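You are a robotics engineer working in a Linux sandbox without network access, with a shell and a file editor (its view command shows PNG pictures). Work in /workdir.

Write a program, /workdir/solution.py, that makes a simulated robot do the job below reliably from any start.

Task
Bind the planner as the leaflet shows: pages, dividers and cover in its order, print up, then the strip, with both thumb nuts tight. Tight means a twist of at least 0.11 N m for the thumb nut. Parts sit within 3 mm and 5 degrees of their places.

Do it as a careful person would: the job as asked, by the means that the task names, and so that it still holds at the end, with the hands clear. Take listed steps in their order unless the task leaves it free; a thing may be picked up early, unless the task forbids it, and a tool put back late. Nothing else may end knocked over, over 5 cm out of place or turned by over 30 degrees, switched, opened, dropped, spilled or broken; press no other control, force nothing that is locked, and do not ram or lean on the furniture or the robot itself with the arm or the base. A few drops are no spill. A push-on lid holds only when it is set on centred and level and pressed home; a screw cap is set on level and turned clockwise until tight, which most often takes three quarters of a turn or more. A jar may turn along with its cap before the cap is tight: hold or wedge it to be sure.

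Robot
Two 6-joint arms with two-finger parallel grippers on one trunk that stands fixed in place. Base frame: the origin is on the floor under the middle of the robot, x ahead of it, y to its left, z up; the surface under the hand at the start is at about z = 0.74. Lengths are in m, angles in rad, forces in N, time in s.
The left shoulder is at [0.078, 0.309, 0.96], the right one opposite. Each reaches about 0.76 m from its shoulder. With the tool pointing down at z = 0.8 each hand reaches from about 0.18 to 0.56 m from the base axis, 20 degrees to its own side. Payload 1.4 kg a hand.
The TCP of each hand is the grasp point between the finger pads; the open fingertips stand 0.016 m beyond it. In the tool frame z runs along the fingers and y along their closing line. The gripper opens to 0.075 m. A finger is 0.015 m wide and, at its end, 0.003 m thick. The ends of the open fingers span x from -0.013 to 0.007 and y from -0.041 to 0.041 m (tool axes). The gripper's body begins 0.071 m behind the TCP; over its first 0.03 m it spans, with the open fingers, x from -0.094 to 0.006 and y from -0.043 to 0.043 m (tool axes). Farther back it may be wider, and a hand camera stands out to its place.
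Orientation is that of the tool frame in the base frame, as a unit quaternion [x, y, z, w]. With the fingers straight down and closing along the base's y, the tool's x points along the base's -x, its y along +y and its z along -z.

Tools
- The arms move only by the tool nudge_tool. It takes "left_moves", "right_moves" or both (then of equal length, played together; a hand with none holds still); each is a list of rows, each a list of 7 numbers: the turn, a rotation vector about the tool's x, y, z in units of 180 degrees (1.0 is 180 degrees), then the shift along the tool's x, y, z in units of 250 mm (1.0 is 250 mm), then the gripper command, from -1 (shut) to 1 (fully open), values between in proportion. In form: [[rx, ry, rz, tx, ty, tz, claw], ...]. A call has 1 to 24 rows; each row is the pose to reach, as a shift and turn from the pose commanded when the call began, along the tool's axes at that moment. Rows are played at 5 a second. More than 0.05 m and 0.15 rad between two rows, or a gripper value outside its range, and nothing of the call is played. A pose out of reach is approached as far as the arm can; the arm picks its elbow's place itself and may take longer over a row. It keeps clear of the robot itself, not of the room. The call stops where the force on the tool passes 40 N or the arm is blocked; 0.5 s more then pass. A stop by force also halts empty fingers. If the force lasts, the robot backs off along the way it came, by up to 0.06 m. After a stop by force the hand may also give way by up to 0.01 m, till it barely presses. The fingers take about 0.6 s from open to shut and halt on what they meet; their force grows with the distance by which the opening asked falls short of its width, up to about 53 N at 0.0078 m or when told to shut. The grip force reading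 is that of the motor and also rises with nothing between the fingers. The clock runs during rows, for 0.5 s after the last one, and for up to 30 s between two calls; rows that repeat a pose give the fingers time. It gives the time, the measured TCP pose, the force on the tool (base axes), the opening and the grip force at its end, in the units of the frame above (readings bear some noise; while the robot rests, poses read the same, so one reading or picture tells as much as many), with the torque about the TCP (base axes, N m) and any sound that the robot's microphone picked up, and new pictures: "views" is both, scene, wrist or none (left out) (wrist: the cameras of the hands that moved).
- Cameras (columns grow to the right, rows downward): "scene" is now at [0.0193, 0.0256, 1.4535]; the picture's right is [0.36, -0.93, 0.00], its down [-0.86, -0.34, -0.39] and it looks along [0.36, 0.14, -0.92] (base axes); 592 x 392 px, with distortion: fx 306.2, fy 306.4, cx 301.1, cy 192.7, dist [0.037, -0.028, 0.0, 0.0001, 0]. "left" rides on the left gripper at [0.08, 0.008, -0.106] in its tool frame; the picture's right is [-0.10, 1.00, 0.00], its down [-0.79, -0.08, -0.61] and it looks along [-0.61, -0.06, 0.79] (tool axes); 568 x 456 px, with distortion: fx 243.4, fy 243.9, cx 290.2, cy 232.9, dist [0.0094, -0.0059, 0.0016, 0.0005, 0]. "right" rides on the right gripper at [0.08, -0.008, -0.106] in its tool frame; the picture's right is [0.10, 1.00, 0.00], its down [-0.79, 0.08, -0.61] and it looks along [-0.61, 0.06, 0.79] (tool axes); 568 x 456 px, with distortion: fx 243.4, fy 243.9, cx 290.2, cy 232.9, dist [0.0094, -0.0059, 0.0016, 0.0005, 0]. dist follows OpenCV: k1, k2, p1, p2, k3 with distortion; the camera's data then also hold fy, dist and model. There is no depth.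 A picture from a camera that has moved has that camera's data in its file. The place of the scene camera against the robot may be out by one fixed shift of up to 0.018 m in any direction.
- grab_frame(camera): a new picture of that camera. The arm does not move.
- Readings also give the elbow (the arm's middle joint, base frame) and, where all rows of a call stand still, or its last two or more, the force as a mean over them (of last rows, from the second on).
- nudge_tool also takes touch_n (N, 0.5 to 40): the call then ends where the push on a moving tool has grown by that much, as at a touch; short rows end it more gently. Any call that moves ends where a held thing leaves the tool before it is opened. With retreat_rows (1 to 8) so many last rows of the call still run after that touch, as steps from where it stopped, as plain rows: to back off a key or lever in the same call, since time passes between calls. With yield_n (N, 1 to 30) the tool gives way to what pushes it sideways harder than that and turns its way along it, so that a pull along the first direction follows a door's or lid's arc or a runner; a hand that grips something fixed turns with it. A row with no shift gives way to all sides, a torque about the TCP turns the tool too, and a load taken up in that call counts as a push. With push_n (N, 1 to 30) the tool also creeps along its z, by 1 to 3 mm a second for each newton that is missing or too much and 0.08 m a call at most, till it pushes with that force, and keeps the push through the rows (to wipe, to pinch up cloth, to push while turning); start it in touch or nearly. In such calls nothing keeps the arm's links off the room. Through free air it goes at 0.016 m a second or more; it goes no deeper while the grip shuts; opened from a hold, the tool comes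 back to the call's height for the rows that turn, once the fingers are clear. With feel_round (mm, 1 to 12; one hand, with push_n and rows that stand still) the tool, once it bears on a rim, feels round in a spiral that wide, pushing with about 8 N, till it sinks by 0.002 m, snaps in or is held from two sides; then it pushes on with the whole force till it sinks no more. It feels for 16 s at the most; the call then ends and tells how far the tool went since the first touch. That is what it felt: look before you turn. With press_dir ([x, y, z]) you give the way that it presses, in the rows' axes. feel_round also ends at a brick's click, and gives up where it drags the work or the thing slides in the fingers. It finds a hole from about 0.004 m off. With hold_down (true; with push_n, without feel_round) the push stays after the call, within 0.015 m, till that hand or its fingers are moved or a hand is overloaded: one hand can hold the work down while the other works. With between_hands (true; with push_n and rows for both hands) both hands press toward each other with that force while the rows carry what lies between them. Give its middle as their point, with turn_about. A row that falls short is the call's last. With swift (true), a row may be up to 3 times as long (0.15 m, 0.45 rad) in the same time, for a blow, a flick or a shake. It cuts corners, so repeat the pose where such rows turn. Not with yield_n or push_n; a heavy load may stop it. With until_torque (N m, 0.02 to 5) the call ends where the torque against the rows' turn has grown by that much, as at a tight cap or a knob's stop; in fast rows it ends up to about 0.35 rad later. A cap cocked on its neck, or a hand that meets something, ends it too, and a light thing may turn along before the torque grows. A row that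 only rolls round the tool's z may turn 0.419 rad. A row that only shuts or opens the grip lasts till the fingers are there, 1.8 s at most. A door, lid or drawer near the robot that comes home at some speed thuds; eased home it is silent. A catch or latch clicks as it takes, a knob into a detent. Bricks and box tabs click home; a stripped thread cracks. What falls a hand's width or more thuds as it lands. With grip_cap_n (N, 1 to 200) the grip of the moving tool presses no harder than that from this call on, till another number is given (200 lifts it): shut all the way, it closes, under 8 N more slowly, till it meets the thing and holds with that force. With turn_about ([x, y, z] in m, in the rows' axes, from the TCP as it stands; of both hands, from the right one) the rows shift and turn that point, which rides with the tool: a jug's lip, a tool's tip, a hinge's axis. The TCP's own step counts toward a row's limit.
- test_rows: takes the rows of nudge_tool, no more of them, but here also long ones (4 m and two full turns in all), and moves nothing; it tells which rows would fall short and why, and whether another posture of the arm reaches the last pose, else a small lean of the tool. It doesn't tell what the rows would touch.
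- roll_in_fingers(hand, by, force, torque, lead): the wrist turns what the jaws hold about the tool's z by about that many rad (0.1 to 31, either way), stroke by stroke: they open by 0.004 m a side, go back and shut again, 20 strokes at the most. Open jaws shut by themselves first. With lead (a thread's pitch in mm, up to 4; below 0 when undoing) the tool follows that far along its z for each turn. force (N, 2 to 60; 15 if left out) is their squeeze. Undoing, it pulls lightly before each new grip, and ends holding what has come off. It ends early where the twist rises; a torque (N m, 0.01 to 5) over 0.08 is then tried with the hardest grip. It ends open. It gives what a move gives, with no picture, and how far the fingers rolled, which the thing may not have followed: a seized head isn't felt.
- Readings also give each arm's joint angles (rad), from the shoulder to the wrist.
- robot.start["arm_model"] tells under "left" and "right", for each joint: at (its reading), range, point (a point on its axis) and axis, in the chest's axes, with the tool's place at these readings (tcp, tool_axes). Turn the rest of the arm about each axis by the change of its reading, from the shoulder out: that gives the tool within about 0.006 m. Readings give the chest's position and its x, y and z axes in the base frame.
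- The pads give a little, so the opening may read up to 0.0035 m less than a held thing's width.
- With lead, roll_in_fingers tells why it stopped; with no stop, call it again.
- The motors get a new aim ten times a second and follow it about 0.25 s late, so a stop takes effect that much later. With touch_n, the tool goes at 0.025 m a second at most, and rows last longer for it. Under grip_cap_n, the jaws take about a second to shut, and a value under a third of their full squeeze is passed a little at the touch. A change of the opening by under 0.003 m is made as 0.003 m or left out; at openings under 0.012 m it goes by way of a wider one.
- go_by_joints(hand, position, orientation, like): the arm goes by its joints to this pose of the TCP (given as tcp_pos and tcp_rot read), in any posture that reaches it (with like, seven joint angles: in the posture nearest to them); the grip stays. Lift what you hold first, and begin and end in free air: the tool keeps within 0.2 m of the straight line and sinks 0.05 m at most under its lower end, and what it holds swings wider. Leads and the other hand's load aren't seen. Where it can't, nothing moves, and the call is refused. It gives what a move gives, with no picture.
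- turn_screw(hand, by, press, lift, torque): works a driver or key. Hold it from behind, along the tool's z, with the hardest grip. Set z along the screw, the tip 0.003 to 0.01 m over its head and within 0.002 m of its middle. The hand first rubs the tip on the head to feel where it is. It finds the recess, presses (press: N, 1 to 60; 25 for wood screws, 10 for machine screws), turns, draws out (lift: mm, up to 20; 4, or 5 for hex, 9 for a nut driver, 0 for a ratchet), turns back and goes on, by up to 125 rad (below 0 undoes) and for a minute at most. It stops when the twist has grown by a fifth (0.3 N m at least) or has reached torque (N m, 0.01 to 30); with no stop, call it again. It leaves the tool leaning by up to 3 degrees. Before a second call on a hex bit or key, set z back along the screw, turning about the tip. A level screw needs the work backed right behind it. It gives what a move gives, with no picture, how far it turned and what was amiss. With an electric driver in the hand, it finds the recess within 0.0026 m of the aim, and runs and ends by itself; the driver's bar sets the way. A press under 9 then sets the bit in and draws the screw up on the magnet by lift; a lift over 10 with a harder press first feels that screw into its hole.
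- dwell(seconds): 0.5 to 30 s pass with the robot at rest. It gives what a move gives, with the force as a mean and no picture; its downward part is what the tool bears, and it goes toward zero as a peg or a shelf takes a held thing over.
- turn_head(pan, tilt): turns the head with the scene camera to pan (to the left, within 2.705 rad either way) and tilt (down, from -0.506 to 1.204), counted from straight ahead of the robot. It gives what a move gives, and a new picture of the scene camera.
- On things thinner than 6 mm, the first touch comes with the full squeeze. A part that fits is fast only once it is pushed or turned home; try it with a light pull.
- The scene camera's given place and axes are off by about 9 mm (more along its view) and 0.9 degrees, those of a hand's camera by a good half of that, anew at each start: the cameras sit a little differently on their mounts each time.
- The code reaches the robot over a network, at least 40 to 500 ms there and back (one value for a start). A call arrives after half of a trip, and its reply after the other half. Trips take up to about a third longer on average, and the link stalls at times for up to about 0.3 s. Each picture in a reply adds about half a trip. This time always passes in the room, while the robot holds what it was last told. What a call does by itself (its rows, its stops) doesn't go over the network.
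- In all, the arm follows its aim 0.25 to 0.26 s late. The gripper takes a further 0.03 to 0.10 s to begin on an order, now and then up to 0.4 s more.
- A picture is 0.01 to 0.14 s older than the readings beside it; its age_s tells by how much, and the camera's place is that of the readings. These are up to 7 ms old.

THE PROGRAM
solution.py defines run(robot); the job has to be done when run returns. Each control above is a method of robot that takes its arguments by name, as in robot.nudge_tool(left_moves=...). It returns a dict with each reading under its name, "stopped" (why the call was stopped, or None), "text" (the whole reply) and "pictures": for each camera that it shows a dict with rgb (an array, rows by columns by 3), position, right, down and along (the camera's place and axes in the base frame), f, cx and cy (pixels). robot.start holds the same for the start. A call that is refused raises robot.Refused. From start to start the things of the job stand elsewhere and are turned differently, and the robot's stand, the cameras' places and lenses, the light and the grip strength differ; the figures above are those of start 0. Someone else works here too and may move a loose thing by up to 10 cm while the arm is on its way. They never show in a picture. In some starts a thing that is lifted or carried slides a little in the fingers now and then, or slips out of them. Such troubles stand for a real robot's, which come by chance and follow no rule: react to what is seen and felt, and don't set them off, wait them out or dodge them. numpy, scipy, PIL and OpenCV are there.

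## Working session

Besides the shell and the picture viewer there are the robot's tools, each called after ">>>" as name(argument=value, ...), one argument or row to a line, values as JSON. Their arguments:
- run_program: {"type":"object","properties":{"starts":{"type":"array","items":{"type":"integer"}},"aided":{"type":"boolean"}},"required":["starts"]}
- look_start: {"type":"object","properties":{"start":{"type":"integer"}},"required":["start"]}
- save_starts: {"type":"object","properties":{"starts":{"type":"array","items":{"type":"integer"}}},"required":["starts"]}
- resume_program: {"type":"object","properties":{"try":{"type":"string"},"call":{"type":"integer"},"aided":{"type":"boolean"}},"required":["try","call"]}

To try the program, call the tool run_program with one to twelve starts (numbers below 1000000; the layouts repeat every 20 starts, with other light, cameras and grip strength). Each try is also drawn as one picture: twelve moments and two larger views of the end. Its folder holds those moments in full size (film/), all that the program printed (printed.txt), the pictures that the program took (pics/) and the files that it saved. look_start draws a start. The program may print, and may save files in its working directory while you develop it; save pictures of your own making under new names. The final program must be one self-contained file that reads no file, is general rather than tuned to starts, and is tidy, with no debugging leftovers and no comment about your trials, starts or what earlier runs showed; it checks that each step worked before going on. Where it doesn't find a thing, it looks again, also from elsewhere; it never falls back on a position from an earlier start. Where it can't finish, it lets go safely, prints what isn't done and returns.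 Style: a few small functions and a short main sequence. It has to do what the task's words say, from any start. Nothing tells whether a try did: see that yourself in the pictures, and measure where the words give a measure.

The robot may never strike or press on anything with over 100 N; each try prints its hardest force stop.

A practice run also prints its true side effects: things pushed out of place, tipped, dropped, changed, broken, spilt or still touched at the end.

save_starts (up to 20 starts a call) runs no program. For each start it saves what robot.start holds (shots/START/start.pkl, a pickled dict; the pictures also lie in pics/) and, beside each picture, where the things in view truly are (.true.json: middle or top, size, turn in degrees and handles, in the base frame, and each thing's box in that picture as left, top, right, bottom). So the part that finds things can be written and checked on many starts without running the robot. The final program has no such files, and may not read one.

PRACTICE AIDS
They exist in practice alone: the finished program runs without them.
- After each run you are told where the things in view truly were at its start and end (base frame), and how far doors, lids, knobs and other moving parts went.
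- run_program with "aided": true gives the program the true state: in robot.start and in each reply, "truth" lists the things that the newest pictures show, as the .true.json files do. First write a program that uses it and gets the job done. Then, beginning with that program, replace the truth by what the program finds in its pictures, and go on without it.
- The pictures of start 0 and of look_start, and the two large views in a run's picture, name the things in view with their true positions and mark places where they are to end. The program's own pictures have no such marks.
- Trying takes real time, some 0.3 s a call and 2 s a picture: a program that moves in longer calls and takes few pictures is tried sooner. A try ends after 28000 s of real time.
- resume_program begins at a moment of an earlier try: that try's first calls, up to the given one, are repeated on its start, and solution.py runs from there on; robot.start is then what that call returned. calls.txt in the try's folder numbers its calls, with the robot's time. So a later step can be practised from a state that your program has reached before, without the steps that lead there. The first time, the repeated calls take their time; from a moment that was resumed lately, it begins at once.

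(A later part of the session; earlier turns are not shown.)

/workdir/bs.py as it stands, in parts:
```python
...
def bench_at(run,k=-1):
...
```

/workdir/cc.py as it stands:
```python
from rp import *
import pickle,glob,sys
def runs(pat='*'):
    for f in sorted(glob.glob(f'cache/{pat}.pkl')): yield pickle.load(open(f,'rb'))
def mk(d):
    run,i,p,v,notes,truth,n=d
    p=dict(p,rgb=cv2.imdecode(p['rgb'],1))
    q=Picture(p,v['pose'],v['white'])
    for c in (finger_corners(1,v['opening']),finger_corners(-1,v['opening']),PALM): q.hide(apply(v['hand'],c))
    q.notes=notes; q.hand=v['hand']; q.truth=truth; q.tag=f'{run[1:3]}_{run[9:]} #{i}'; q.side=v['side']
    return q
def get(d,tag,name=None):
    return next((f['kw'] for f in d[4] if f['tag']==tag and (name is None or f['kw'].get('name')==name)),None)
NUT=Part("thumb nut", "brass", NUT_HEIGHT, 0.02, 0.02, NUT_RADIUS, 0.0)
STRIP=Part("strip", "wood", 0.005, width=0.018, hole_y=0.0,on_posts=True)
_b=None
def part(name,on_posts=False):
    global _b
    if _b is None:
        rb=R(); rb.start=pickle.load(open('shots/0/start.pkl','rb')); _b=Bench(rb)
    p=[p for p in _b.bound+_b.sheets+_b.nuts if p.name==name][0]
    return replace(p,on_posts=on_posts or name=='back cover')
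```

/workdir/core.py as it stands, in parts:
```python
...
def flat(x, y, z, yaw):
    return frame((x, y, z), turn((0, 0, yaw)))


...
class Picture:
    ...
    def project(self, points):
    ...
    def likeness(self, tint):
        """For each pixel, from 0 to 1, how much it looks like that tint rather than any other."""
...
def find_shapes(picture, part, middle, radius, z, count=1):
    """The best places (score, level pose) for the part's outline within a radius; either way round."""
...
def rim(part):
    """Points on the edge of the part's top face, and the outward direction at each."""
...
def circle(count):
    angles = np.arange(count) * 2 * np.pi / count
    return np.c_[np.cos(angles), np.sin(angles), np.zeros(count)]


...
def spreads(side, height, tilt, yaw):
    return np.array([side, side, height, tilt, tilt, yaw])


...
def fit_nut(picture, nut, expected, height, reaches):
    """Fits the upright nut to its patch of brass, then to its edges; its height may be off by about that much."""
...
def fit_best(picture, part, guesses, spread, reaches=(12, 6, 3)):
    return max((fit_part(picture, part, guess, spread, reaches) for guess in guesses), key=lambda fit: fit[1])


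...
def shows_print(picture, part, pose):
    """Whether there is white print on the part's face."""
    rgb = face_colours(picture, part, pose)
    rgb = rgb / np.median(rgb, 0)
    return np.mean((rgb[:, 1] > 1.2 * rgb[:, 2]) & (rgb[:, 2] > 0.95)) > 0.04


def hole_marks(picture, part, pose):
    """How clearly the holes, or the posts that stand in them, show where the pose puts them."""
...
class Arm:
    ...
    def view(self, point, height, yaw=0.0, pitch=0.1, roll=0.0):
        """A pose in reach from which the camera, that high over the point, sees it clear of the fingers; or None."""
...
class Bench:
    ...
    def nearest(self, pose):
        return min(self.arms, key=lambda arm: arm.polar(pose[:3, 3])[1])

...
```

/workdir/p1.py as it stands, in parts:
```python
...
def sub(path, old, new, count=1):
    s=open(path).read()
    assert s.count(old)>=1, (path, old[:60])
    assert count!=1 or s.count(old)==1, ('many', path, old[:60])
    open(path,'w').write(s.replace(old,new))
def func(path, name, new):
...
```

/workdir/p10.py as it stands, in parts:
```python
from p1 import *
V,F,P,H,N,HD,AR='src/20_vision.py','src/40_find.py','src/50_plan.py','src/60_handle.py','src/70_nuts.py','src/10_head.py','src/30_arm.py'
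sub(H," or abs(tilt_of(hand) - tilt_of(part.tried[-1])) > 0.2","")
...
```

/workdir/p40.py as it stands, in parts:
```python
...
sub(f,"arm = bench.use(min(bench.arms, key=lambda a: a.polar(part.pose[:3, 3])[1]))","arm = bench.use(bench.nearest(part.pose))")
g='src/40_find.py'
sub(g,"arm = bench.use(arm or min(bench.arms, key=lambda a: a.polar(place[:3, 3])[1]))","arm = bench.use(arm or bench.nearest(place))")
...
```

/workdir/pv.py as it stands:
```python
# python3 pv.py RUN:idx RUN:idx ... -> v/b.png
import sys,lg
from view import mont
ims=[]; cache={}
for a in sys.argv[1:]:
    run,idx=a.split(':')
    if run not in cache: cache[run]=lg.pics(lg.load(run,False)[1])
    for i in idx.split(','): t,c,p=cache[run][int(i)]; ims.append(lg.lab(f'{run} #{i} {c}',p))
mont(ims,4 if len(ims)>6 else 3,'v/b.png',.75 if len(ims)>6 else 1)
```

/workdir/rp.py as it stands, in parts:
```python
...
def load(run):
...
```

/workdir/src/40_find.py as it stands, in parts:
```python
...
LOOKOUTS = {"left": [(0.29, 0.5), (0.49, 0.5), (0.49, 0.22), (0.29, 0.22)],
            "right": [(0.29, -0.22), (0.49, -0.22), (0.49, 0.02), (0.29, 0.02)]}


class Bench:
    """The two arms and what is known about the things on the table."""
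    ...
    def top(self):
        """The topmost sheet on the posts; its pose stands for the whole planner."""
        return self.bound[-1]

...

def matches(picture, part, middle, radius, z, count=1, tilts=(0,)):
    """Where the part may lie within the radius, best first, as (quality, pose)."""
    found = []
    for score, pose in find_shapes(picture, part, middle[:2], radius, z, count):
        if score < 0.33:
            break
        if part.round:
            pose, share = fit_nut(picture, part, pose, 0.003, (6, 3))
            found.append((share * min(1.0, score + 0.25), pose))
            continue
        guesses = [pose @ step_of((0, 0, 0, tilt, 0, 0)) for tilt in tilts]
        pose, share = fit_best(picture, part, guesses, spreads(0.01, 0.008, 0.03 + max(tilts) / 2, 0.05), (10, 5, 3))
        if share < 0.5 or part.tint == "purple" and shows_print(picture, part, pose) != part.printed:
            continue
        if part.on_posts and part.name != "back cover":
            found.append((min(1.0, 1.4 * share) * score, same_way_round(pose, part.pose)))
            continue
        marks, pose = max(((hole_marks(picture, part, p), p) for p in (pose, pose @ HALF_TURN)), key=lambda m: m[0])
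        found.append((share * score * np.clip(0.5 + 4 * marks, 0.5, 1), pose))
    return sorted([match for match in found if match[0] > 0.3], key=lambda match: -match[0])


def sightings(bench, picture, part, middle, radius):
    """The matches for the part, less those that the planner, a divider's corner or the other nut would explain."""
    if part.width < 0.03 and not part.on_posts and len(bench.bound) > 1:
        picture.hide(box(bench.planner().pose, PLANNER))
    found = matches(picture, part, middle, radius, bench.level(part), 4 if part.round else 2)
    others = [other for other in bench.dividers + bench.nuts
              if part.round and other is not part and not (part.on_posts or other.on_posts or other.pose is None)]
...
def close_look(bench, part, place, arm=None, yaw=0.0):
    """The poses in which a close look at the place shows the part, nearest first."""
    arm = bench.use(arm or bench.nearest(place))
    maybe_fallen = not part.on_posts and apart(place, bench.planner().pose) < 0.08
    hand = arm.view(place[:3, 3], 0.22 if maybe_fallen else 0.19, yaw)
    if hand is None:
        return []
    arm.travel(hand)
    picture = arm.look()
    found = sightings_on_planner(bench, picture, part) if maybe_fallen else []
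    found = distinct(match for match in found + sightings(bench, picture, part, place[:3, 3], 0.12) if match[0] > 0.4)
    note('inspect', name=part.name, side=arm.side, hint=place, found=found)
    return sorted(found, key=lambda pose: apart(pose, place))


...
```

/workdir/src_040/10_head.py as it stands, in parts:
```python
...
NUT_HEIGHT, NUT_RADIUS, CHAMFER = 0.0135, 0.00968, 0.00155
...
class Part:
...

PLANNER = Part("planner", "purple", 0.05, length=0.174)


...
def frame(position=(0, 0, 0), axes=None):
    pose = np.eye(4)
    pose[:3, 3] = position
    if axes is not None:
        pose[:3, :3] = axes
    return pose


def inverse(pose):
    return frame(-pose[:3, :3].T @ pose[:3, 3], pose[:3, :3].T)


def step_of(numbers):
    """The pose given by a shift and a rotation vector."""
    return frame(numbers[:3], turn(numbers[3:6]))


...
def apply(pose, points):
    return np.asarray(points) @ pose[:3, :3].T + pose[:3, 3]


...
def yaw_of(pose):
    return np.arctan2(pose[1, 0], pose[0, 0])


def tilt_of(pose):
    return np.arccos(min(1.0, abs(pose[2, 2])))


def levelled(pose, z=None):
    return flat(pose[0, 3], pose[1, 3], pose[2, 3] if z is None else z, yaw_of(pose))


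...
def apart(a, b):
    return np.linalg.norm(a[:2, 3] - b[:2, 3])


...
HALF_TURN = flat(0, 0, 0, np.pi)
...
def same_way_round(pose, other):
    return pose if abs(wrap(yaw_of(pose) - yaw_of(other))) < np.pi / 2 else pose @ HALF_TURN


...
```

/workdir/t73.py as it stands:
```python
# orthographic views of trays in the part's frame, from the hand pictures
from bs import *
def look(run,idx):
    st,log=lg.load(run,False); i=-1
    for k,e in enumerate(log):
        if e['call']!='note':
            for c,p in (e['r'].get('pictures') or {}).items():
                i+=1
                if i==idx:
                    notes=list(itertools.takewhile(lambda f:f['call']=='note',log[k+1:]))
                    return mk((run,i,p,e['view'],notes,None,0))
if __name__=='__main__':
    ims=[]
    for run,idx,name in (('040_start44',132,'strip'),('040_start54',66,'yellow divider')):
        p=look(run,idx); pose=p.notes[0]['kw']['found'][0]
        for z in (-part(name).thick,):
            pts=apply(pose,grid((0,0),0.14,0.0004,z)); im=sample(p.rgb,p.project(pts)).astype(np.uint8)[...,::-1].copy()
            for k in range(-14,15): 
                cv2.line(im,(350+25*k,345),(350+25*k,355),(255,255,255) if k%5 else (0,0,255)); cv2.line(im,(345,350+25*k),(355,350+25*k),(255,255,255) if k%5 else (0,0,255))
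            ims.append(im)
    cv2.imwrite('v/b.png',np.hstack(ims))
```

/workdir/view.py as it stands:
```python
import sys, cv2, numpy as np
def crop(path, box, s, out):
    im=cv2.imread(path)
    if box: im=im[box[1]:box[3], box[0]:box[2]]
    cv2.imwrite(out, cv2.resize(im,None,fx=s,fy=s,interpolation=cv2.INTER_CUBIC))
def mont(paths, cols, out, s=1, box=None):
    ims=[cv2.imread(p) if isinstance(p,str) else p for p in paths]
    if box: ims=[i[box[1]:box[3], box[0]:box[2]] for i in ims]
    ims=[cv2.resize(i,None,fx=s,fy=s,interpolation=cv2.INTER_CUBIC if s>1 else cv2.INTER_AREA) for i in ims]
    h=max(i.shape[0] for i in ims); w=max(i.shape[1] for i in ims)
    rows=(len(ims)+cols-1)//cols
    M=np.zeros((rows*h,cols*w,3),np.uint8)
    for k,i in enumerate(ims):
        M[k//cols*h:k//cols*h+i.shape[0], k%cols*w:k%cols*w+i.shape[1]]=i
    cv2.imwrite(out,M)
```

View /workdir/v/b.png

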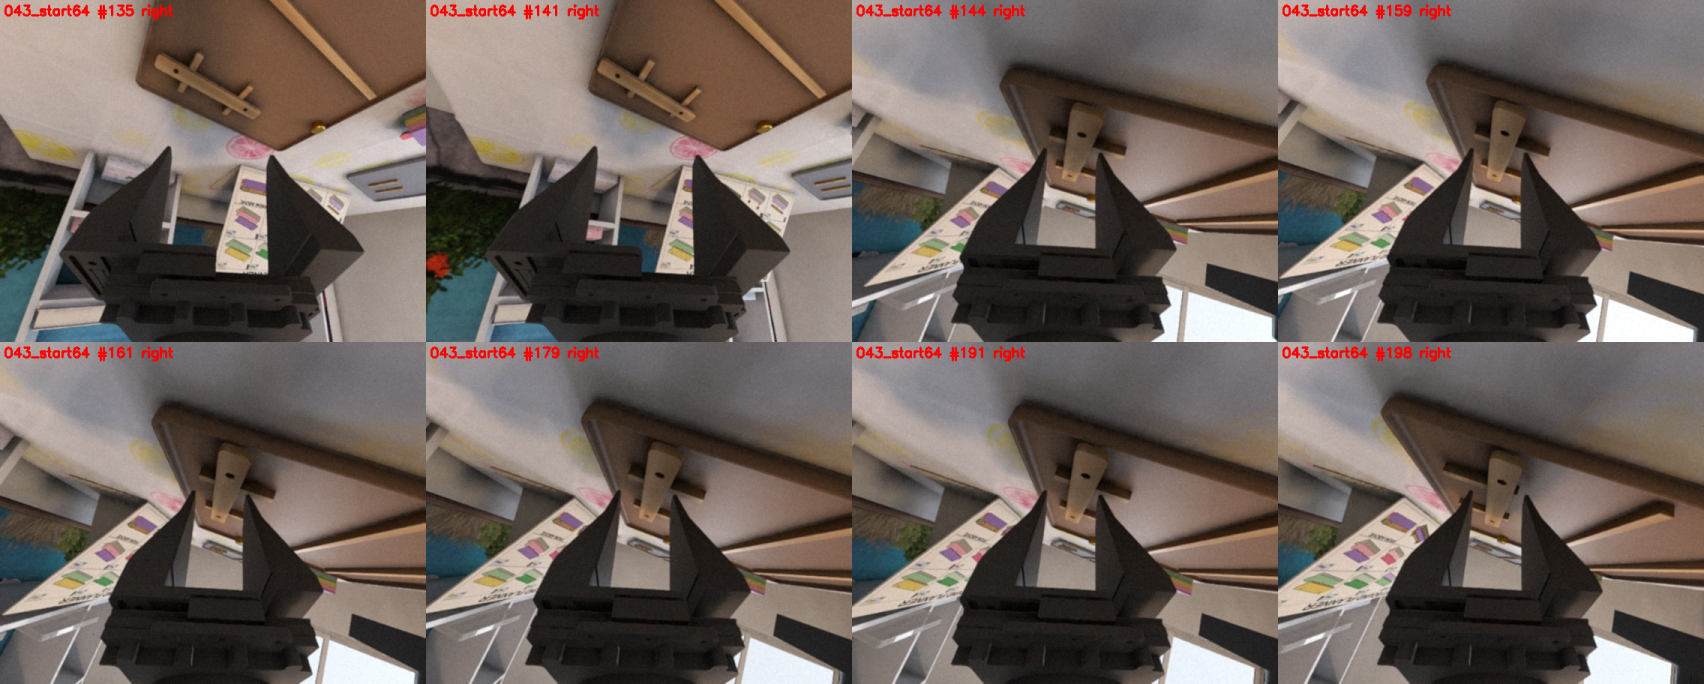

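```bash
cd /workdir && cat bs.py | head -40; cat > p41.py <<'E'
from p1 import *
sub('src/10_head.py','PLANNER = Part("planner", "purple", 0.05, length=0.174)','PLANNER = Part("planner", "purple", 0.05, length=0.174)\nBESIDE_STRIP = Part("cover beside the strip", "purple", 0.002, width=0.037, printed=True, on_posts=True)')
g='src/40_find.py'
sub(g,'''    """Where the part may lie within the radius, best first, as (quality, pose)."""
    found = []
''','''    """Where the part may lie within the radius, best first, as (quality, pose)."""
    if part.name == "strip" and part.on_posts:
        BESIDE_STRIP.pose, to_strip = part.pose, frame((0, 0.0275, part.thick))
        return [(quality, pose @ to_strip) for quality, pose in matches(picture, BESIDE_STRIP, middle, radius, z - part.thick)]
    found = []
''')
E
python3 p41.py && python3 build.py
cat > t83.py <<'E'
from bs import *
import glob,time
np.set_printoptions(precision=1,suppress=True)
def P(p): return '(%.0f %.0f %.1f %.0fd t%.2f)'%(p[0,3]*1e3,p[1,3]*1e3,(p[2,3]-.74)*1e3,np.degrees(yaw_of(p)),tilt_of(p))
for run in sys.argv[1:]:
    st,log=lg.load(run,False); i=-1; bound=False
    for k,e in enumerate(log):
        if e['call']=='note' and e['tag']=='state': bound=e['kw']['bench']['parts'][8]['on_posts']; S=e['kw']['bench']['parts'][8]
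        if e['call']!='note':
            for c,p in (e['r'].get('pictures') or {}).items():
                i+=1
                notes=list(itertools.takewhile(lambda f:f['call']=='note',log[k+1:]))
                if bound and notes and notes[0]['tag']=='inspect' and notes[0]['kw']['name']=='strip':
                    pic=mk((run,i,p,e['view'],notes,None,0)); strip=Part(**S); strip.pose=hint=notes[0]['kw']['hint']
                    f=matches(pic,strip,hint[:3,3],0.12,0.7795,2)
                    nut=Part("thumb nut", "brass", NUT_HEIGHT, 0.02, 0.02, NUT_RADIUS, 0.0)
                    out=[]
                    if f:
                        for q,n in matches(pic,nut,f[0][1][:3,3],0.09,0.7965,3): out.append('%s'%(apply(inverse(f[0][1]),n[:3,3])*1e3))
                    print(run[4:],i,'old',' '.join(P(x) for x in notes[0]['kw']['found']),'NEW',' '.join('%.2f %s'%(q,P(x)) for q,x in f),' '.join(out))
E
python3 t83.py 043_start63 043_start64 043_start68 043_start74
```

```text
# bench from the k-th state note of a run
from cc import *
def bench_at(run,k=-1):
    st,log=lg.load(run,False); rb=R(); rb.start=st; b=Bench(rb)
    S=[e['kw']['bench'] for e in log if e.get('tag')=='state'][k]
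    for a,d in zip(b.arms,S['arms']):
        for key in ('offsets','base','white','eye','trim','caution'): setattr(a,key,d[key])
    for p,d in zip(b.bound[:1]+b.sheets+b.nuts,S['parts']): vars(p).update(d)
    b.bound+=[p for p in b.sheets if p.on_posts]; b.trays=[Part(**t) for t in S['trays']]; b.racks=S.get('racks') or [d['pose'] for d in [e['kw']['bench'] for e in log if e.get('tag')=='state'][0]['parts'][1:9]]
    return b
start63 152 old (418 84 40.5 -3d t0.01) (461 81 40.9 -3d t0.00) NEW 0.65 (417 82 39.6 -3d t0.05) [-17.2 -73.7  22.1]
start63 171 old (415 80 40.3 -6d t0.01) NEW 0.60 (414 77 35.9 -5d t0.01) [-51.1   3.7  24.1]
start63 196 old (415 75 40.4 -4d t0.01) NEW 0.56 (414 71 29.6 -4d t0.04) [-52.1   3.6  29. ] [52.9  3.9 28.7]
start63 264 old (377 41 38.4 -33d t0.00) (422 12 41.3 -33d t0.03) NEW 0.60 (391 32 39.9 -33d t0.02) [-51.3   0.6  17.4] [53.5  1.2 17.2]
start63 284 old (369 101 37.0 -4d t0.00) NEW 0.53 (371 100 34.5 -5d t0.01) [49.2  1.6 22.9]
start63 285 old (368 102 39.5 -5d t0.01) NEW 0.64 (368 100 38.7 -4d t0.04) [-50.4   3.2  18.7] [53.9  2.2 16.9]
start63 286 old (368 102 39.6 -5d t0.01) (413 98 40.1 -5d t0.00) NEW 0.64 (367 100 38.7 -4d t0.04) [-50.4   3.2  18.6] [54.   2.3 16.9]
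start63 295 old (372 136 39.5 18d t0.02) NEW 0.59 (373 131 29.5 18d t0.00) [-51.1   5.8  26.9] [52.6  5.9 28.3]
start63 302 old (374 65 40.9 -32d t0.01) NEW 0.53 (373 60 32.3 -32d t0.01) [-53.6   5.3  23.5] [52.6  5.5 24. ]
start63 303 old (374 64 39.3 -32d t0.01) (337 87 38.7 -32d t0.00) NEW 0.62 (374 64 39.4 -32d t0.02) [-51.2   0.7  17.7] [53.2  1.  17.9]
start63 304 old (377 63 38.6 -32d t0.00) (340 86 39.1 -32d t0.00) NEW 0.59 (377 62 38.1 -32d t0.01) [-54.5   0.3  17.9] [50.7  1.2 19.5]
start63 311 old  NEW 0.56 (367 122 39.8 4d t0.01) [52.7  0.6 17.4]
start63 320 old (367 122 39.9 4d t0.01) (408 125 41.3 4d t0.00) NEW 0.63 (367 120 39.4 5d t0.05) [-50.6   3.1  17.9] [54.   2.3 16.2]
start63 321 old (367 122 39.9 4d t0.01) NEW 0.64 (366 120 39.1 5d t0.04) [-50.4   3.1  17.9] [54.   2.4 16.3]
start63 367 old  NEW  
start63 376 old (425 305 50.4 57d t0.01) NEW 0.62 (446 326 38.8 57d t0.01) [-59.7   4.8  21.9] [48.6  4.4 21.8]
start63 377 old (439 319 40.0 57d t0.00) NEW 0.60 (442 317 35.3 57d t0.04) [56.9  5.4 27.9] [-50.6   4.8  24.3]
start63 398 old  NEW  
start63 407 old (361 141 38.4 -13d t0.01) NEW 0.64 (360 141 37.9 -13d t0.03) [-50.9   1.6  18.9] [52.6  1.8 19.3]
start63 408 old (360 142 38.5 -13d t0.01) (322 151 38.5 -13d t0.01) NEW 0.64 (360 141 37.1 -13d t0.02) [-51.2   1.9  19.5] [52.4  2.1 20.4]
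start63 429 old (445 233 42.1 5d t0.01) NEW 0.66 (448 231 47.2 3d t0.03) [84.5  5.8  6.1] [-36.8   0.5  10.3]
start63 430 old (459 230 38.8 2d t0.02) (498 233 47.7 2d t0.01) NEW 0.62 (494 231 45.8 2d t0.01) [-82.   -0.8   6.7] [31.7  1.1 10.7]
start63 431 old (461 230 33.8 2d t0.02) NEW 0.61 (493 232 46.7 2d t0.01) [-82.2  -0.3  13.3] [34.3  2.5 11.1]
start63 440 old (438 124 37.5 76d t0.00) NEW 0.45 (380 134 47.5 78d t0.04) [ 22.5 -55.6  11.4]
start63 441 old (429 96 42.5 76d t0.01) NEW 0.69 (374 107 46.3 78d t0.05) [-53.9 -56.8  15.2] [ 51.4 -56.1   9.1]
start63 442 old (429 97 44.2 77d t0.00) (436 138 49.8 77d t0.01) NEW 0.65 (374 108 46.1 78d t0.04) [ 51.2 -55.2  12.2] [-54.4 -57.2  14. ]
start63 462 old  NEW  
start63 471 old (450 356 52.6 30d t0.01) (393 323 52.8 30d t0.00) NEW 0.63 (393 386 51.6 30d t0.01) [ 55.  -55.2   8.7] [-50.1 -56.4   7.1]
start63 472 old (421 339 51.8 30d t0.00) NEW 0.52 (393 386 51.7 30d t0.01) [ 54.3 -55.2   8. ]
start63 473 old (421 339 50.5 30d t0.01) NEW 0.63 (392 386 51.9 30d t0.01) [ 56.  -55.5   7.1] [-49.5 -56.6   5.6]
start63 480 old  NEW  
start63 489 old (370 62 45.0 -25d t0.01) NEW 0.58 (393 113 51.1 -25d t0.02) [-46.4 -58.7   6.9] [ 57.5 -55.3   6. ]
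start63 490 old (373 61 41.1 -25d t0.02) NEW 0.61 (392 113 50.7 -25d t0.02) [-46.1 -57.7  13.4] [ 57.7 -55.7   5.6]
start63 511 old  NEW 0.35 (399 195 38.3 -24d t0.01) [ 46.9 -59.1  21. ]
start63 520 old (368 142 51.0 -24d t0.01) (326 161 51.5 -24d t0.00) NEW 0.63 (391 193 49.5 -24d t0.00) [ 54.1 -54.7  10.1] [-52.1 -54.9   9.6]
start63 521 old (367 142 51.3 -24d t0.01) (330 159 51.4 -24d t0.00) NEW 0.65 (391 192 49.2 -24d t0.01) [ 53.9 -54.8   9.9] [-53.  -55.3   8.8]
start64 217 old (418 282 39.7 0d t0.00) (373 282 39.8 0d t0.00) NEW 0.50 (425 281 33.9 -0d t0.05) 
start64 235 old (414 283 38.1 -0d t0.00) NEW 0.47 (415 283 35.6 -0d t0.01) [-53.6   0.5  23.7]
start64 253 old (395 284 37.8 2d t0.00) (448 285 37.7 2d t0.00) NEW 0.42 (422 282 28.3 2d t0.01) [-60.    2.4  30. ] [43.7  2.3 29.5]
start64 263 old  NEW 0.67 (469 338 39.7 -21d t0.01) [-51.3  -0.9  18.2] [53.8  0.3 16.7]
start64 272 old  NEW 0.52 (469 338 42.2 -21d t0.01) [-50.8  -0.9  17.3] [53.  -0.7 16.9]
start64 273 old (469 338 38.5 -21d t0.01) NEW 0.67 (469 338 38.9 -21d t0.01) [-52.   -0.9  19. ] [51.8 -0.6 18.4]
start64 274 old (470 338 38.9 -21d t0.01) NEW 0.50 (473 336 37.2 -21d t0.02) [-55.5  -0.3  21.5] [48.7 -0.1 21.6]
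start64 275 old (470 338 38.8 -21d t0.01) NEW 0.53 (469 339 41.1 -21d t0.00) [-50.5  -0.7  18.5] [53.4 -0.6 16.9]
start64 282 old (469 256 39.9 23d t0.01) NEW 0.47 (471 242 20.8 22d t0.00) [-47.5  14.9  37.9] [56.6 14.1 37. ]
start64 283 old (468 256 39.9 22d t0.02) NEW 0.57 (468 254 38.0 23d t0.04) [-50.2   3.6  22.8] [54.1  1.  16.6]
start64 284 old (469 256 39.9 22d t0.02) NEW 0.58 (468 254 37.8 23d t0.05) [-50.4   3.9  22.4] [52.8  2.4 19.3]
start64 291 old (496 310 29.1 -13d t0.02) (454 319 32.2 -14d t0.01) NEW 0.43 (503 305 36.0 -13d t0.02) [-85.3  -0.1  20.6] [19.3  0.1 20.9]
start64 292 old (473 312 38.1 -14d t0.00) NEW 0.47 (473 312 37.7 -14d t0.00) [51.3  0.2 19.1]
start64 293 old (473 312 35.7 -14d t0.00) NEW 0.43 (491 306 26.9 -14d t0.03) [-74.2   1.6  29.5] [29.8  1.8 31.1]
start64 300 old (475 358 29.3 -32d t0.01) NEW 0.54 (469 357 37.2 -32d t0.01) [-54.3  -0.8  21.8] [49.7 -0.1 20.8]
start64 301 old (468 357 39.4 -32d t0.01) NEW 0.53 (470 356 37.0 -32d t0.01) [-54.3   0.1  23. ] [50.   0.3 20.6]
start64 302 old (467 357 38.0 -32d t0.02) NEW 0.54 (468 356 37.0 -32d t0.02) [-52.7   0.2  22.3] [51.1  0.1 19.6]
start64 309 old  NEW  
start64 318 old (471 248 40.4 15d t0.01) NEW 0.59 (470 246 38.0 15d t0.04) [-50.8   3.4  22.9] [53.9  1.4 16.9]
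start64 319 old (472 248 40.6 14d t0.01) NEW 0.58 (471 246 38.3 15d t0.04) [-50.8   3.4  23. ] [53.7  1.4 17.1]
start64 327 old (506 303 34.0 -15d t0.01) (454 318 32.4 -15d t0.00) NEW 0.50 (472 310 37.7 -15d t0.01) [49.4 -0.4 20.7] [-54.3   0.4  18.3]
start64 328 old (472 310 38.2 -16d t0.00) NEW 0.46 (471 310 39.4 -15d t0.01) [51.   0.2 18.6]
start64 329 old (472 310 35.9 -15d t0.01) NEW 0.49 (470 310 38.1 -15d t0.00) [-52.9   0.2  20.7] [51.4  0.1 18.3]
start64 334 old (472 311 36.1 -16d t0.00) NEW 0.50 (470 311 38.5 -16d t0.00) [-52.8  -0.4  20.6] [51.5 -0.1 18.4]
start64 357 old (470 332 38.9 -28d t0.02) (433 352 37.4 -28d t0.00) NEW 0.55 (472 331 37.3 -28d t0.01) [50.5  0.2 20. ] [-68.3  18.1  19.6]
start64 429 old (473 309 38.8 -46d t0.02) NEW 0.57 (473 309 39.6 -46d t0.02) [-51.5  -0.1  16.4] [52.7 -0.1 17.4]
start68 157 old (294 207 39.0 76d t0.01) NEW 0.62 (294 207 39.0 76d t0.01) 
start68 176 old (297 205 39.3 71d t0.01) NEW 0.64 (297 206 39.4 71d t0.00) [-51.3  -0.1  18.3]
start68 196 old (300 206 39.1 73d t0.01) NEW 0.59 (300 206 39.4 73d t0.01) [52.2  0.2 18.3] [-51.6  -0.2  17.4]
start68 237 old (325 180 38.0 50d t0.01) NEW 0.56 (325 180 38.3 50d t0.01) [52.1  0.8 18.5] [-51.1   1.5  16.7]
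start74 134 old (346 178 39.8 11d t0.01) (391 186 39.8 11d t0.01) NEW 0.70 (346 176 39.0 12d t0.05) 
start74 154 old (346 174 39.5 5d t0.01) NEW 0.64 (345 172 38.8 6d t0.04) [-50.6   3.1  22.2]
start74 160 old (345 174 39.7 5d t0.00) (391 179 39.8 6d t0.00) NEW 0.68 (345 173 39.3 6d t0.05) [-50.6   3.   22.3]
start74 182 old (345 170 39.7 8d t0.01) NEW 0.62 (344 168 38.3 9d t0.05) [-50.8   3.6  22.5] [54.2  2.1 16.1]
start74 229 old (337 148 39.8 4d t0.01) NEW 0.65 (337 146 38.3 5d t0.04) [-50.5   3.9  20. ] [53.4  2.2 18.3]
```

```bash
cd /workdir && rm -f v/b.png; python3 pv.py 043_start64:217,253,282,291,293,274
```

```text
(no output)
```

View /workdir/v/b.png

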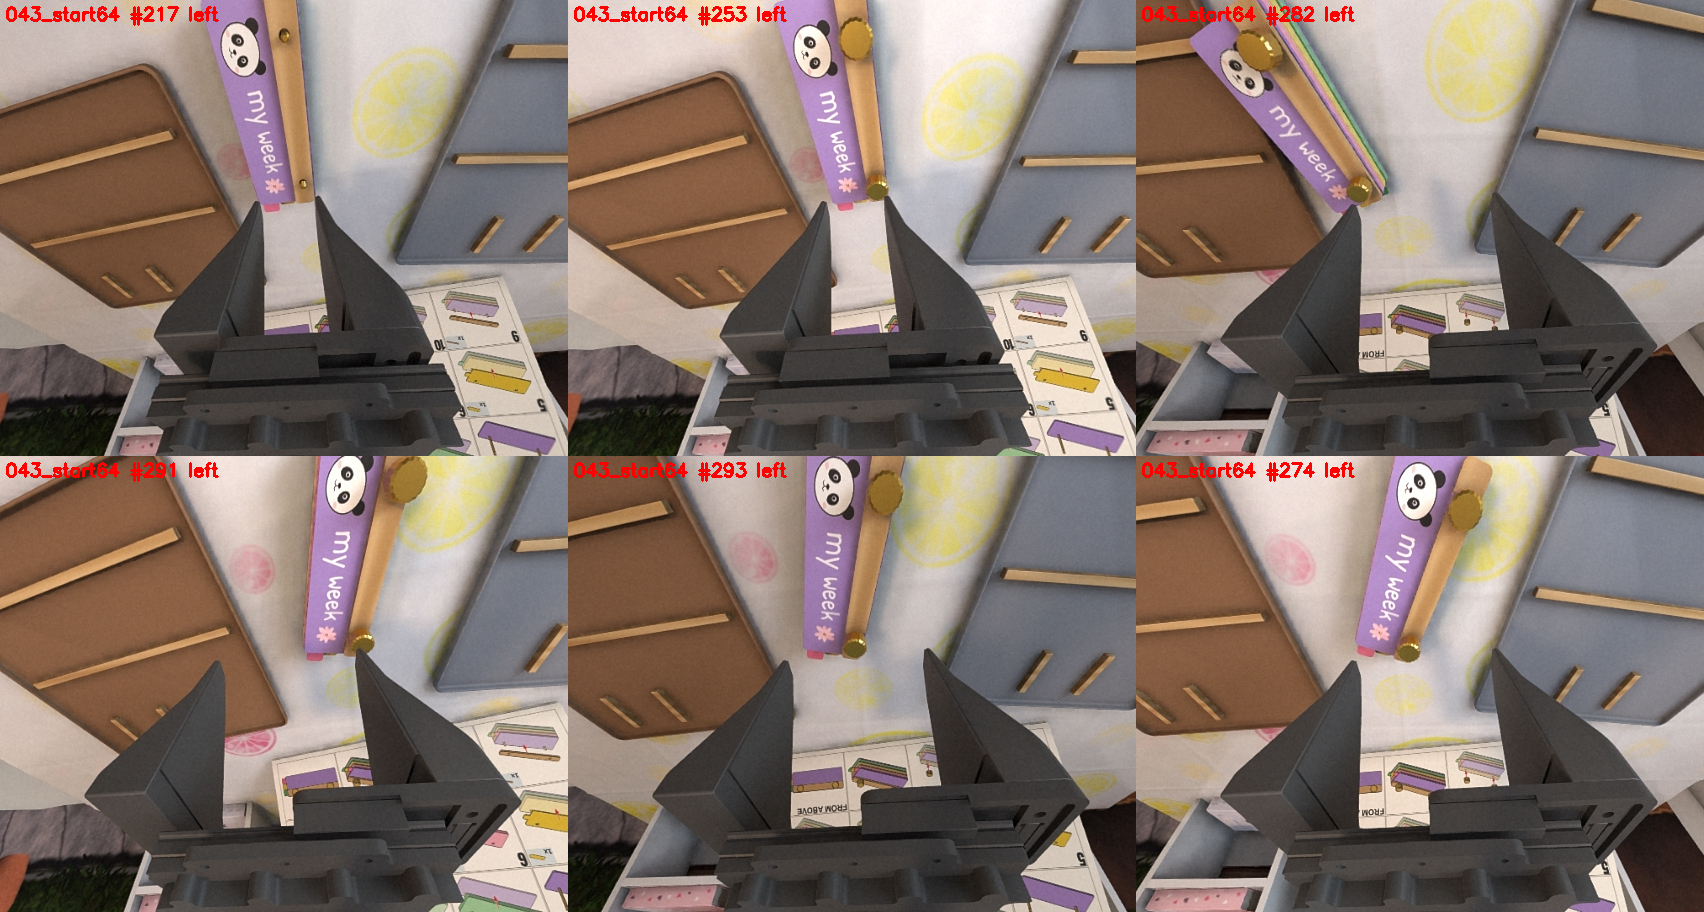

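```bash
cd /workdir && cat > p42.py <<'E'
from p1 import *
g='src/40_find.py'
func(g,'matches','''
def matches(picture, part, middle, radius, z, count=1, tilts=(0,)):
    """Where the part may lie within the radius, best first, as (quality, pose). The bound strip is told by the cover."""
    if part.name == "strip" and part.on_posts:
        BESIDE_STRIP.pose = part.pose @ inverse(TO_STRIP)
        return [(quality, pose @ TO_STRIP) for quality, pose in matches(picture, BESIDE_STRIP, middle, radius, z - part.thick)]
    found = []
    for score, pose in find_shapes(picture, part, middle[:2], radius, z, count):
        if score < 0.33:
            break
        if part.round:
            pose, share = fit_nut(picture, part, pose, 0.003, (6, 3))
            found.append((share * min(1.0, score + 0.25), pose))
            continue
        covered = part.on_posts and part.name != "back cover"
        guesses = [pose @ step_of((0, 0, 0, tilt, 0, 0)) for tilt in tilts]
        guesses += [levelled(part.pose, z)] if covered and apart(pose, part.pose) < 0.05 else []
        spread = spreads(0.01, 0.001, 0.005, 0.05) if covered else spreads(0.01, 0.008, 0.03 + max(tilts) / 2, 0.05)
        pose, share = fit_best(picture, part, guesses, spread, (10, 5, 3))
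        if share < 0.5 or part.tint == "purple" and shows_print(picture, part, pose) != part.printed:
            continue
        if covered:
            found.append((min(1.0, 1.4 * share) * score, same_way_round(pose, part.pose)))
            continue
        marks, pose = max(((hole_marks(picture, part, p), p) for p in (pose, pose @ HALF_TURN)), key=lambda m: m[0])
        found.append((share * score * np.clip(0.5 + 4 * marks, 0.5, 1), pose))
    return sorted([match for match in found if match[0] > 0.3], key=lambda match: -match[0])
''')
sub('src/10_head.py','\nBESIDE_STRIP = Part("cover beside the strip", "purple", 0.002, width=0.037, printed=True, on_posts=True)','')
sub(g,'''(0.49, 0.02), (0.29, 0.02)]}
''','''(0.49, 0.02), (0.29, 0.02)]}
BESIDE_STRIP = Part("cover beside the strip", "purple", 0.002, width=0.037, printed=True, on_posts=True)
TO_STRIP = frame((0, 0.0275, 0.005))
''')
sub(g,"hand = arm.view(place[:3, 3], 0.22 if maybe_fallen else 0.19, yaw)","hand = arm.view(place[:3, 3], 0.235 if maybe_fallen or part is bench.top() else 0.19, yaw)")
E
python3 p42.py && python3 build.py && python3 t83.py 043_start63 043_start64 043_start68 043_start74 | grep -v "start63 4[2-9]\|start63 5" | sed 's/old.*NEW//' | cut -c1-110
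```

```text
start63 152  0.59 (418 83 39.9 -3d t0.00) [-20.4 -78.9  15.9]
start63 171  0.54 (415 79 40.0 -5d t0.00) [-51.4   1.5  20. ]
start63 196  0.51 (414 74 39.8 -3d t0.00) [-51.2   1.7  20.3] [53.7  0.5 16.7]
start63 264  0.60 (391 32 40.5 -33d t0.00) [-51.9   0.4  15.9] [53.   1.3 17.4]
start63 284  0.53 (367 101 40.6 -4d t0.00) [53.1  0.7 16.7]
start63 285  0.59 (368 101 39.7 -5d t0.00) [-51.6   0.7  16.4] [52.6  0.9 17.4]
start63 286  0.58 (368 102 39.7 -4d t0.00) [-51.5   0.7  16.5] [52.9  0.7 17. ]
start63 295  0.47 (372 136 39.1 18d t0.00) [-51.5   1.3  17.3] [52.6  1.  18.1]
start63 302  0.39 (374 64 39.4 -32d t0.00) [-52.7   1.   16. ] [53.7  1.5 17.3]
start63 303  0.62 (374 64 39.8 -32d t0.00) [-51.7   0.4  16.5] [52.6  1.1 18.5]
start63 304  0.59 (375 63 39.9 -32d t0.00) [-52.5   0.4  16.1] [52.8  1.1 17.3]
start63 311  0.56 (367 122 39.9 4d t0.00) [52.9  0.8 17.1]
start63 320  0.56 (367 122 39.7 4d t0.00) [-51.6   0.7  16.5] [53.   1.  17.3]
start63 321  0.58 (367 121 39.7 4d t0.00) [-51.5   0.7  16.3] [52.8  1.1 17.1]
start63 367   
start63 376  0.62 (446 326 39.5 57d t0.00) [-58.8   5.   21.6] [49.6  4.3 20.8]
start63 377  0.60 (441 318 39.8 57d t0.00) [57.2  4.7 22.4] [-50.4   4.5  20.2]
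start63 398   
start63 407  0.59 (361 141 39.5 -13d t0.00) [-51.8   0.3  16.2] [51.8  1.  18.7]
start63 408  0.59 (360 142 39.6 -13d t0.00) [-51.7   0.3  16.6] [52.   0.8 18.5]
start64 217  0.50 (419 282 38.8 0d t0.00) 
start64 235  0.47 (414 283 38.4 -0d t0.00) [-51.7   0.3  20.9]
start64 253  0.47 (414 284 38.5 2d t0.00) [-51.6   0.3  20.4] [52.1  0.3 18.7]
start64 263  0.67 (469 338 39.7 -21d t0.00) [-51.3  -0.7  18.1] [53.7  0.4 16.7]
start64 272  0.52 (470 338 40.7 -21d t0.00) [-51.4  -0.8  19. ] [52.4 -0.7 18. ]
start64 273  0.67 (469 338 39.1 -21d t0.00) [-52.   -0.8  18.9] [51.9 -0.4 18.2]
start64 274  0.53 (470 338 40.5 -21d t0.00) [-51.7  -0.9  19.1] [52.5 -0.6 17.6]
start64 275  0.53 (470 338 40.6 -21d t0.00) [-51.3  -0.9  18.7] [52.6 -0.6 17.6]
start64 282  0.41 (470 256 39.2 23d t0.00) [-51.3   1.6  19.8] [52.7  0.5 18.5]
start64 283  0.53 (468 256 39.0 23d t0.00) [-51.6   0.9  20.5] [53.  -0.4 16.8]
start64 284  0.55 (468 255 39.0 23d t0.00) [-51.6   1.   20.2] [51.7  0.5 19.5]
start64 291  0.44 (503 304 38.8 -13d t0.00) [-84.9  -0.1  19.9] [19.7  0.5 17.7]
start64 292  0.47 (473 312 38.7 -14d t0.00) [51.6  0.2 18.3]
start64 293  0.49 (471 313 38.8 -14d t0.00) [-52.1   0.2  19.9] [52.   0.1 18.2]
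start64 300  0.54 (468 358 38.7 -32d t0.00) [-52.7  -0.7  20.8] [51.2  0.1 18.8]
start64 301  0.53 (468 358 40.5 -32d t0.00) [-52.1  -0.3  19.3] [52.3  0.1 17. ]
start64 302  0.54 (467 357 40.2 -32d t0.00) [-51.6  -0.2  18.3] [52.3  0.  16.9]
start64 309   
start64 318  0.53 (471 247 39.4 14d t0.00) [-52.6   0.9  20.3] [52.3  1.5 17. ]
start64 319  0.54 (471 247 39.5 15d t0.00) [-52.2   0.9  20.4] [52.4 -0.  17.5]
start64 327  0.50 (471 311 38.6 -16d t0.00) [50.8 -0.1 19.1] [-53.    0.5  18.1]
start64 328  0.46 (471 310 39.3 -15d t0.00) [51.3  0.  18.4]
start64 329  0.49 (469 311 38.9 -15d t0.00) [-52.4   0.2  19.9] [51.9  0.1 17.5]
start64 334  0.50 (470 311 39.1 -16d t0.00) [-52.4  -0.4  20.1] [51.9 -0.1 17.7]
start64 357  0.55 (470 332 40.6 -28d t0.00) [52.  -0.  17.1] [-65.   17.7  15.4]
start64 429  0.57 (473 309 40.0 -46d t0.00) [-52.1  -0.   15.2] [52.1 -0.2 17.8]
start68 157  0.62 (296 207 39.1 76d t0.00) 
start68 176  0.64 (297 206 39.4 71d t0.00) [-51.4  -0.3  18.4]
start68 196  0.59 (300 206 39.3 73d t0.00) [52.4 -0.2 18.1] [-51.4  -0.4  17.6]
start68 237  0.55 (325 180 38.4 50d t0.00) [52.3  0.3 18.2] [-50.8   1.3  16.9]
start74 134  0.66 (346 176 39.4 11d t0.00) 
start74 154  0.58 (346 174 39.3 5d t0.00) [-51.6   0.6  20.8]
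start74 160  0.62 (345 174 39.5 6d t0.00) [-51.5   0.6  21.3]
start74 182  0.54 (345 169 39.3 8d t0.00) [-51.9   0.7  20.7] [53.3  0.3 16.1]
start74 229  0.59 (338 147 39.3 4d t0.00) [-51.8   1.4  17.6] [52.   1.  18.9]
```

```bash
cd /workdir && cat > t84.py <<'E'
from bs import *
import glob
b=bench_at('043_start74',1)
for h,z in ((0.19,0.78),(0.235,0.7425),(0.235,0.78)):
    print(h,z)
    for y in np.arange(0.6,-0.31,-0.1):
        print('%.1f'%y,''.join('.' if b.nearest(flat(x,y,z,0)).view(np.array((x,y,z)),h) is not None else 'X' for x in np.arange(0.22,0.64,0.02)))
Q=[]
for run in sorted(glob.glob('runs/03[7-9]_*')+glob.glob('runs/040_*')):
    run=run[5:]
    try: st,log=lg.load(run,False)
    except Exception: continue
    i=-1; bound=False; out=[]
    for k,e in enumerate(log):
        if e['call']=='note' and e['tag']=='state': S=e['kw']['bench']['parts'][8]; bound=S['on_posts']
        if e['call']!='note':
            for c,p in (e['r'].get('pictures') or {}).items():
                i+=1
                notes=list(itertools.takewhile(lambda f:f['call']=='note',log[k+1:]))
                if bound and notes and notes[0]['tag']=='inspect' and notes[0]['kw']['hint'][2,3]>0.785:
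                    pic=mk((run,i,p,e['view'],notes,None,0)); strip=Part(**S)
                    f=matches(pic,strip,strip.pose[:3,3],0.12,0.7795,2)
                    out.append('#%d '%i+('%.2f(%.0f)'%(f[0][0],1e3*apart(f[0][1],strip.pose)) if f else 'none'))
    if out: print(run,*out)
E
python3 t84.py
```

```text
0.19 0.78
0.6 .....................
0.5 .....................
0.4 .....................
0.3 .....................
0.2 .....................
0.1 .....................
0.0 .....................
-0.1 .....................
-0.2 .....................
-0.3 .....................
0.235 0.7425
0.6 .....................
0.5 .....................
0.4 .....................
0.3 .....................
0.2 .....................
0.1 .....................
0.0 .....................
-0.1 .....................
-0.2 .....................
-0.3 .....................
0.235 0.78
0.6 .....................
0.5 .....................
0.4 .....................
0.3 .....................
0.2 .....................
0.1 .....................
0.0 .....................
-0.1 .....................
-0.2 .....................
-0.3 .....................
037_start20 #241 0.55(1)
037_start21 #282 none
037_start27 #269 0.59(20)
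037_start29 #243 0.67(1)
037_start31 #274 0.58(15)
037_start32 #235 0.49(30)
037_start36 #288 0.57(3)
037_start39 #204 0.67(60) #208 0.68(57) #212 0.67(55) #216 0.68(53)
038_start22 #183 0.64(5) #269 0.52(2)
038_start25 #205 0.48(7) #244 0.43(2)
038_start26 #190 0.58(6) #227 0.60(3)
038_start30 #169 0.62(7) #227 0.60(2)
038_start33 #183 0.73(8) #237 0.75(2)
038_start34 #198 0.47(8) #248 0.40(2) #249 0.46(1) #250 0.35(1)
038_start39 #172 0.55(3) #209 0.50(0) #210 0.53(0)
040_start40 #207 0.63(61) #208 0.72(60) #269 0.50(2)
040_start41 #178 0.53(8) #231 0.45(3)
```

```bash
cd /workdir && rm -f v/b.png; python3 pv.py 037_start21:282 038_start34:248,250 038_start25:244 040_start41:231 043_start63:302
```

```text
(no output)
```

View /workdir/v/b.png

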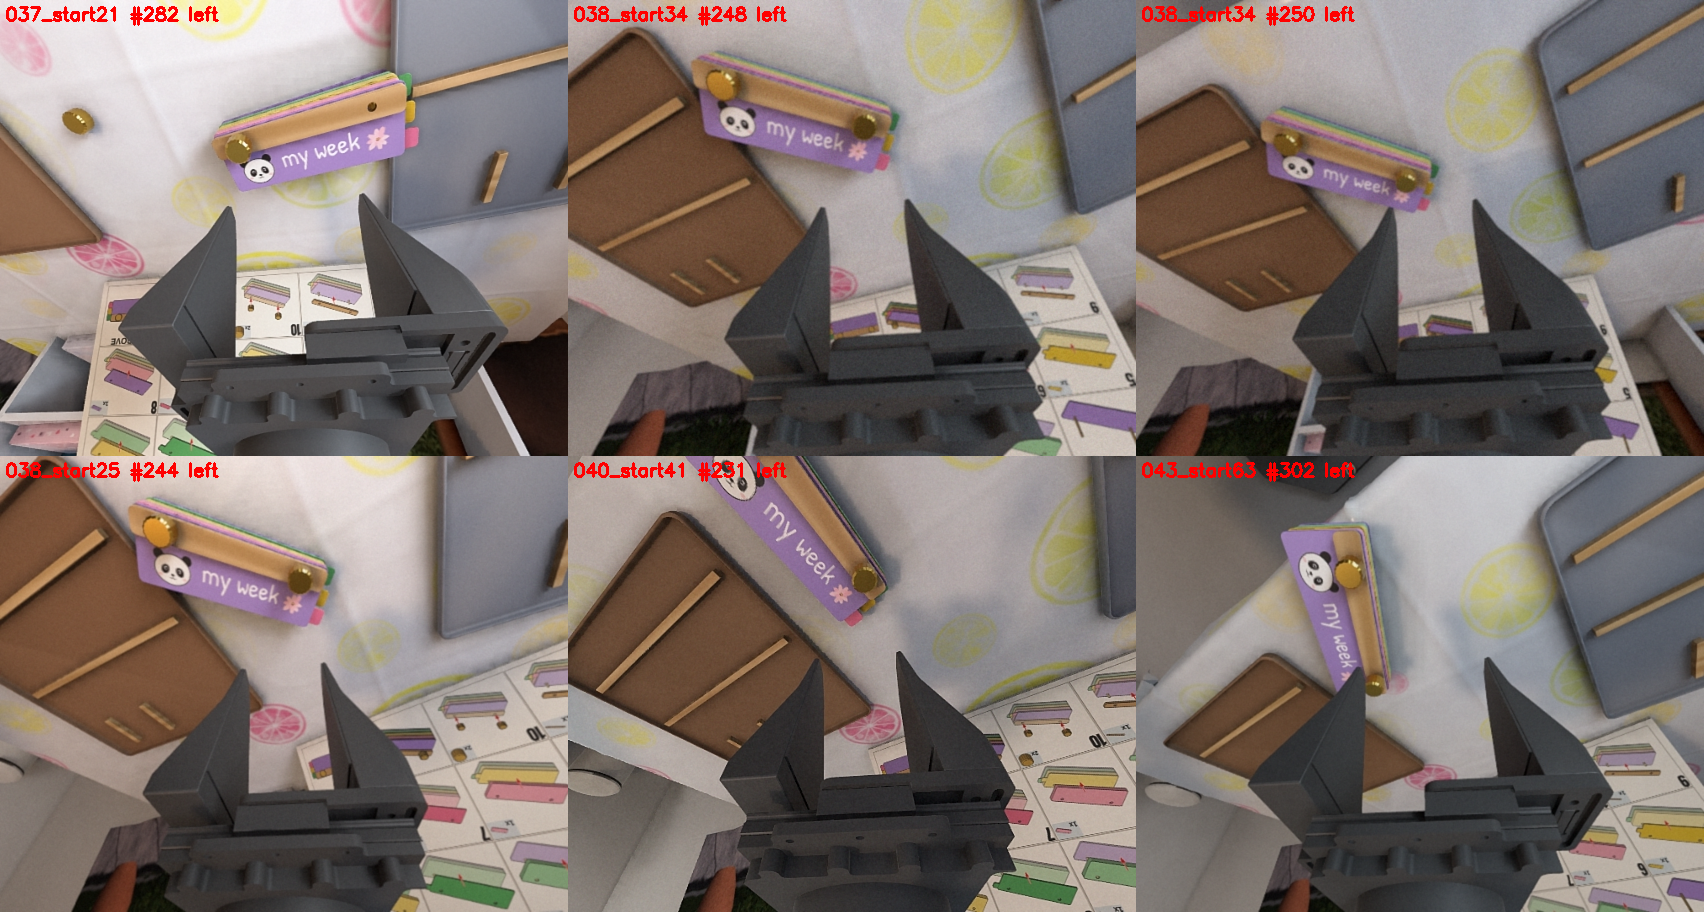

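```bash
cd /workdir && cat > t85.py <<'E'
from bs import *
import t73
def P(p): return '(%.0f %.0f %.1f %.0fd t%.2f)'%(p[0,3]*1e3,p[1,3]*1e3,(p[2,3]-.74)*1e3,np.degrees(yaw_of(p)),tilt_of(p))
ims=[]
for run,i in (('037_start21',282),('038_start34',248),('038_start34',250),('038_start25',244),('040_start41',231),('043_start63',302)):
    pic=t73.look(run,i); hint=pic.notes[0]['kw']['hint']
    (score,pose),=find_shapes(pic,BESIDE_STRIP,hint[:2,3],0.12,0.7745)
    p,share=fit_best(pic,BESIDE_STRIP,[pose],spreads(0.01, 0.001, 0.005, 0.05),(10,5,3))
    print(run,i,'%.2f %.2f'%(score,share),P(pose),P(p),shows_print(pic,BESIDE_STRIP,p))
    im=np.uint8(np.dstack([pic.likeness('purple')*255]*3))
    for u in pic.project(apply(p,rim(BESIDE_STRIP)[0])): cv2.circle(im,tuple(int(v) for v in u),1,(0,0,255))
    ims.append(im[:280])
cv2.imwrite('v/b.png',np.vstack([np.hstack(ims[:3]),np.hstack(ims[3:])]))
E
rm -f v/b.png; python3 t85.py
```

```text
037_start21 282 0.65 0.54 (517 293 34.5 96d t0.00) (518 294 34.5 97d t0.00) True
038_start34 248 0.41 0.69 (400 136 34.5 52d t0.00) (398 138 34.6 52d t0.00) True
038_start34 250 0.36 0.71 (402 137 34.5 52d t0.00) (397 139 34.4 52d t0.00) True
038_start25 244 0.47 0.67 (428 67 34.5 44d t0.00) (427 68 35.0 43d t0.00) True
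040_start41 231 0.49 0.35 (419 72 34.5 4d t0.00) (423 74 34.1 5d t0.00) True
043_start63 302 0.53 0.53 (359 41 34.5 148d t0.00) (359 41 34.4 148d t0.00) True
```

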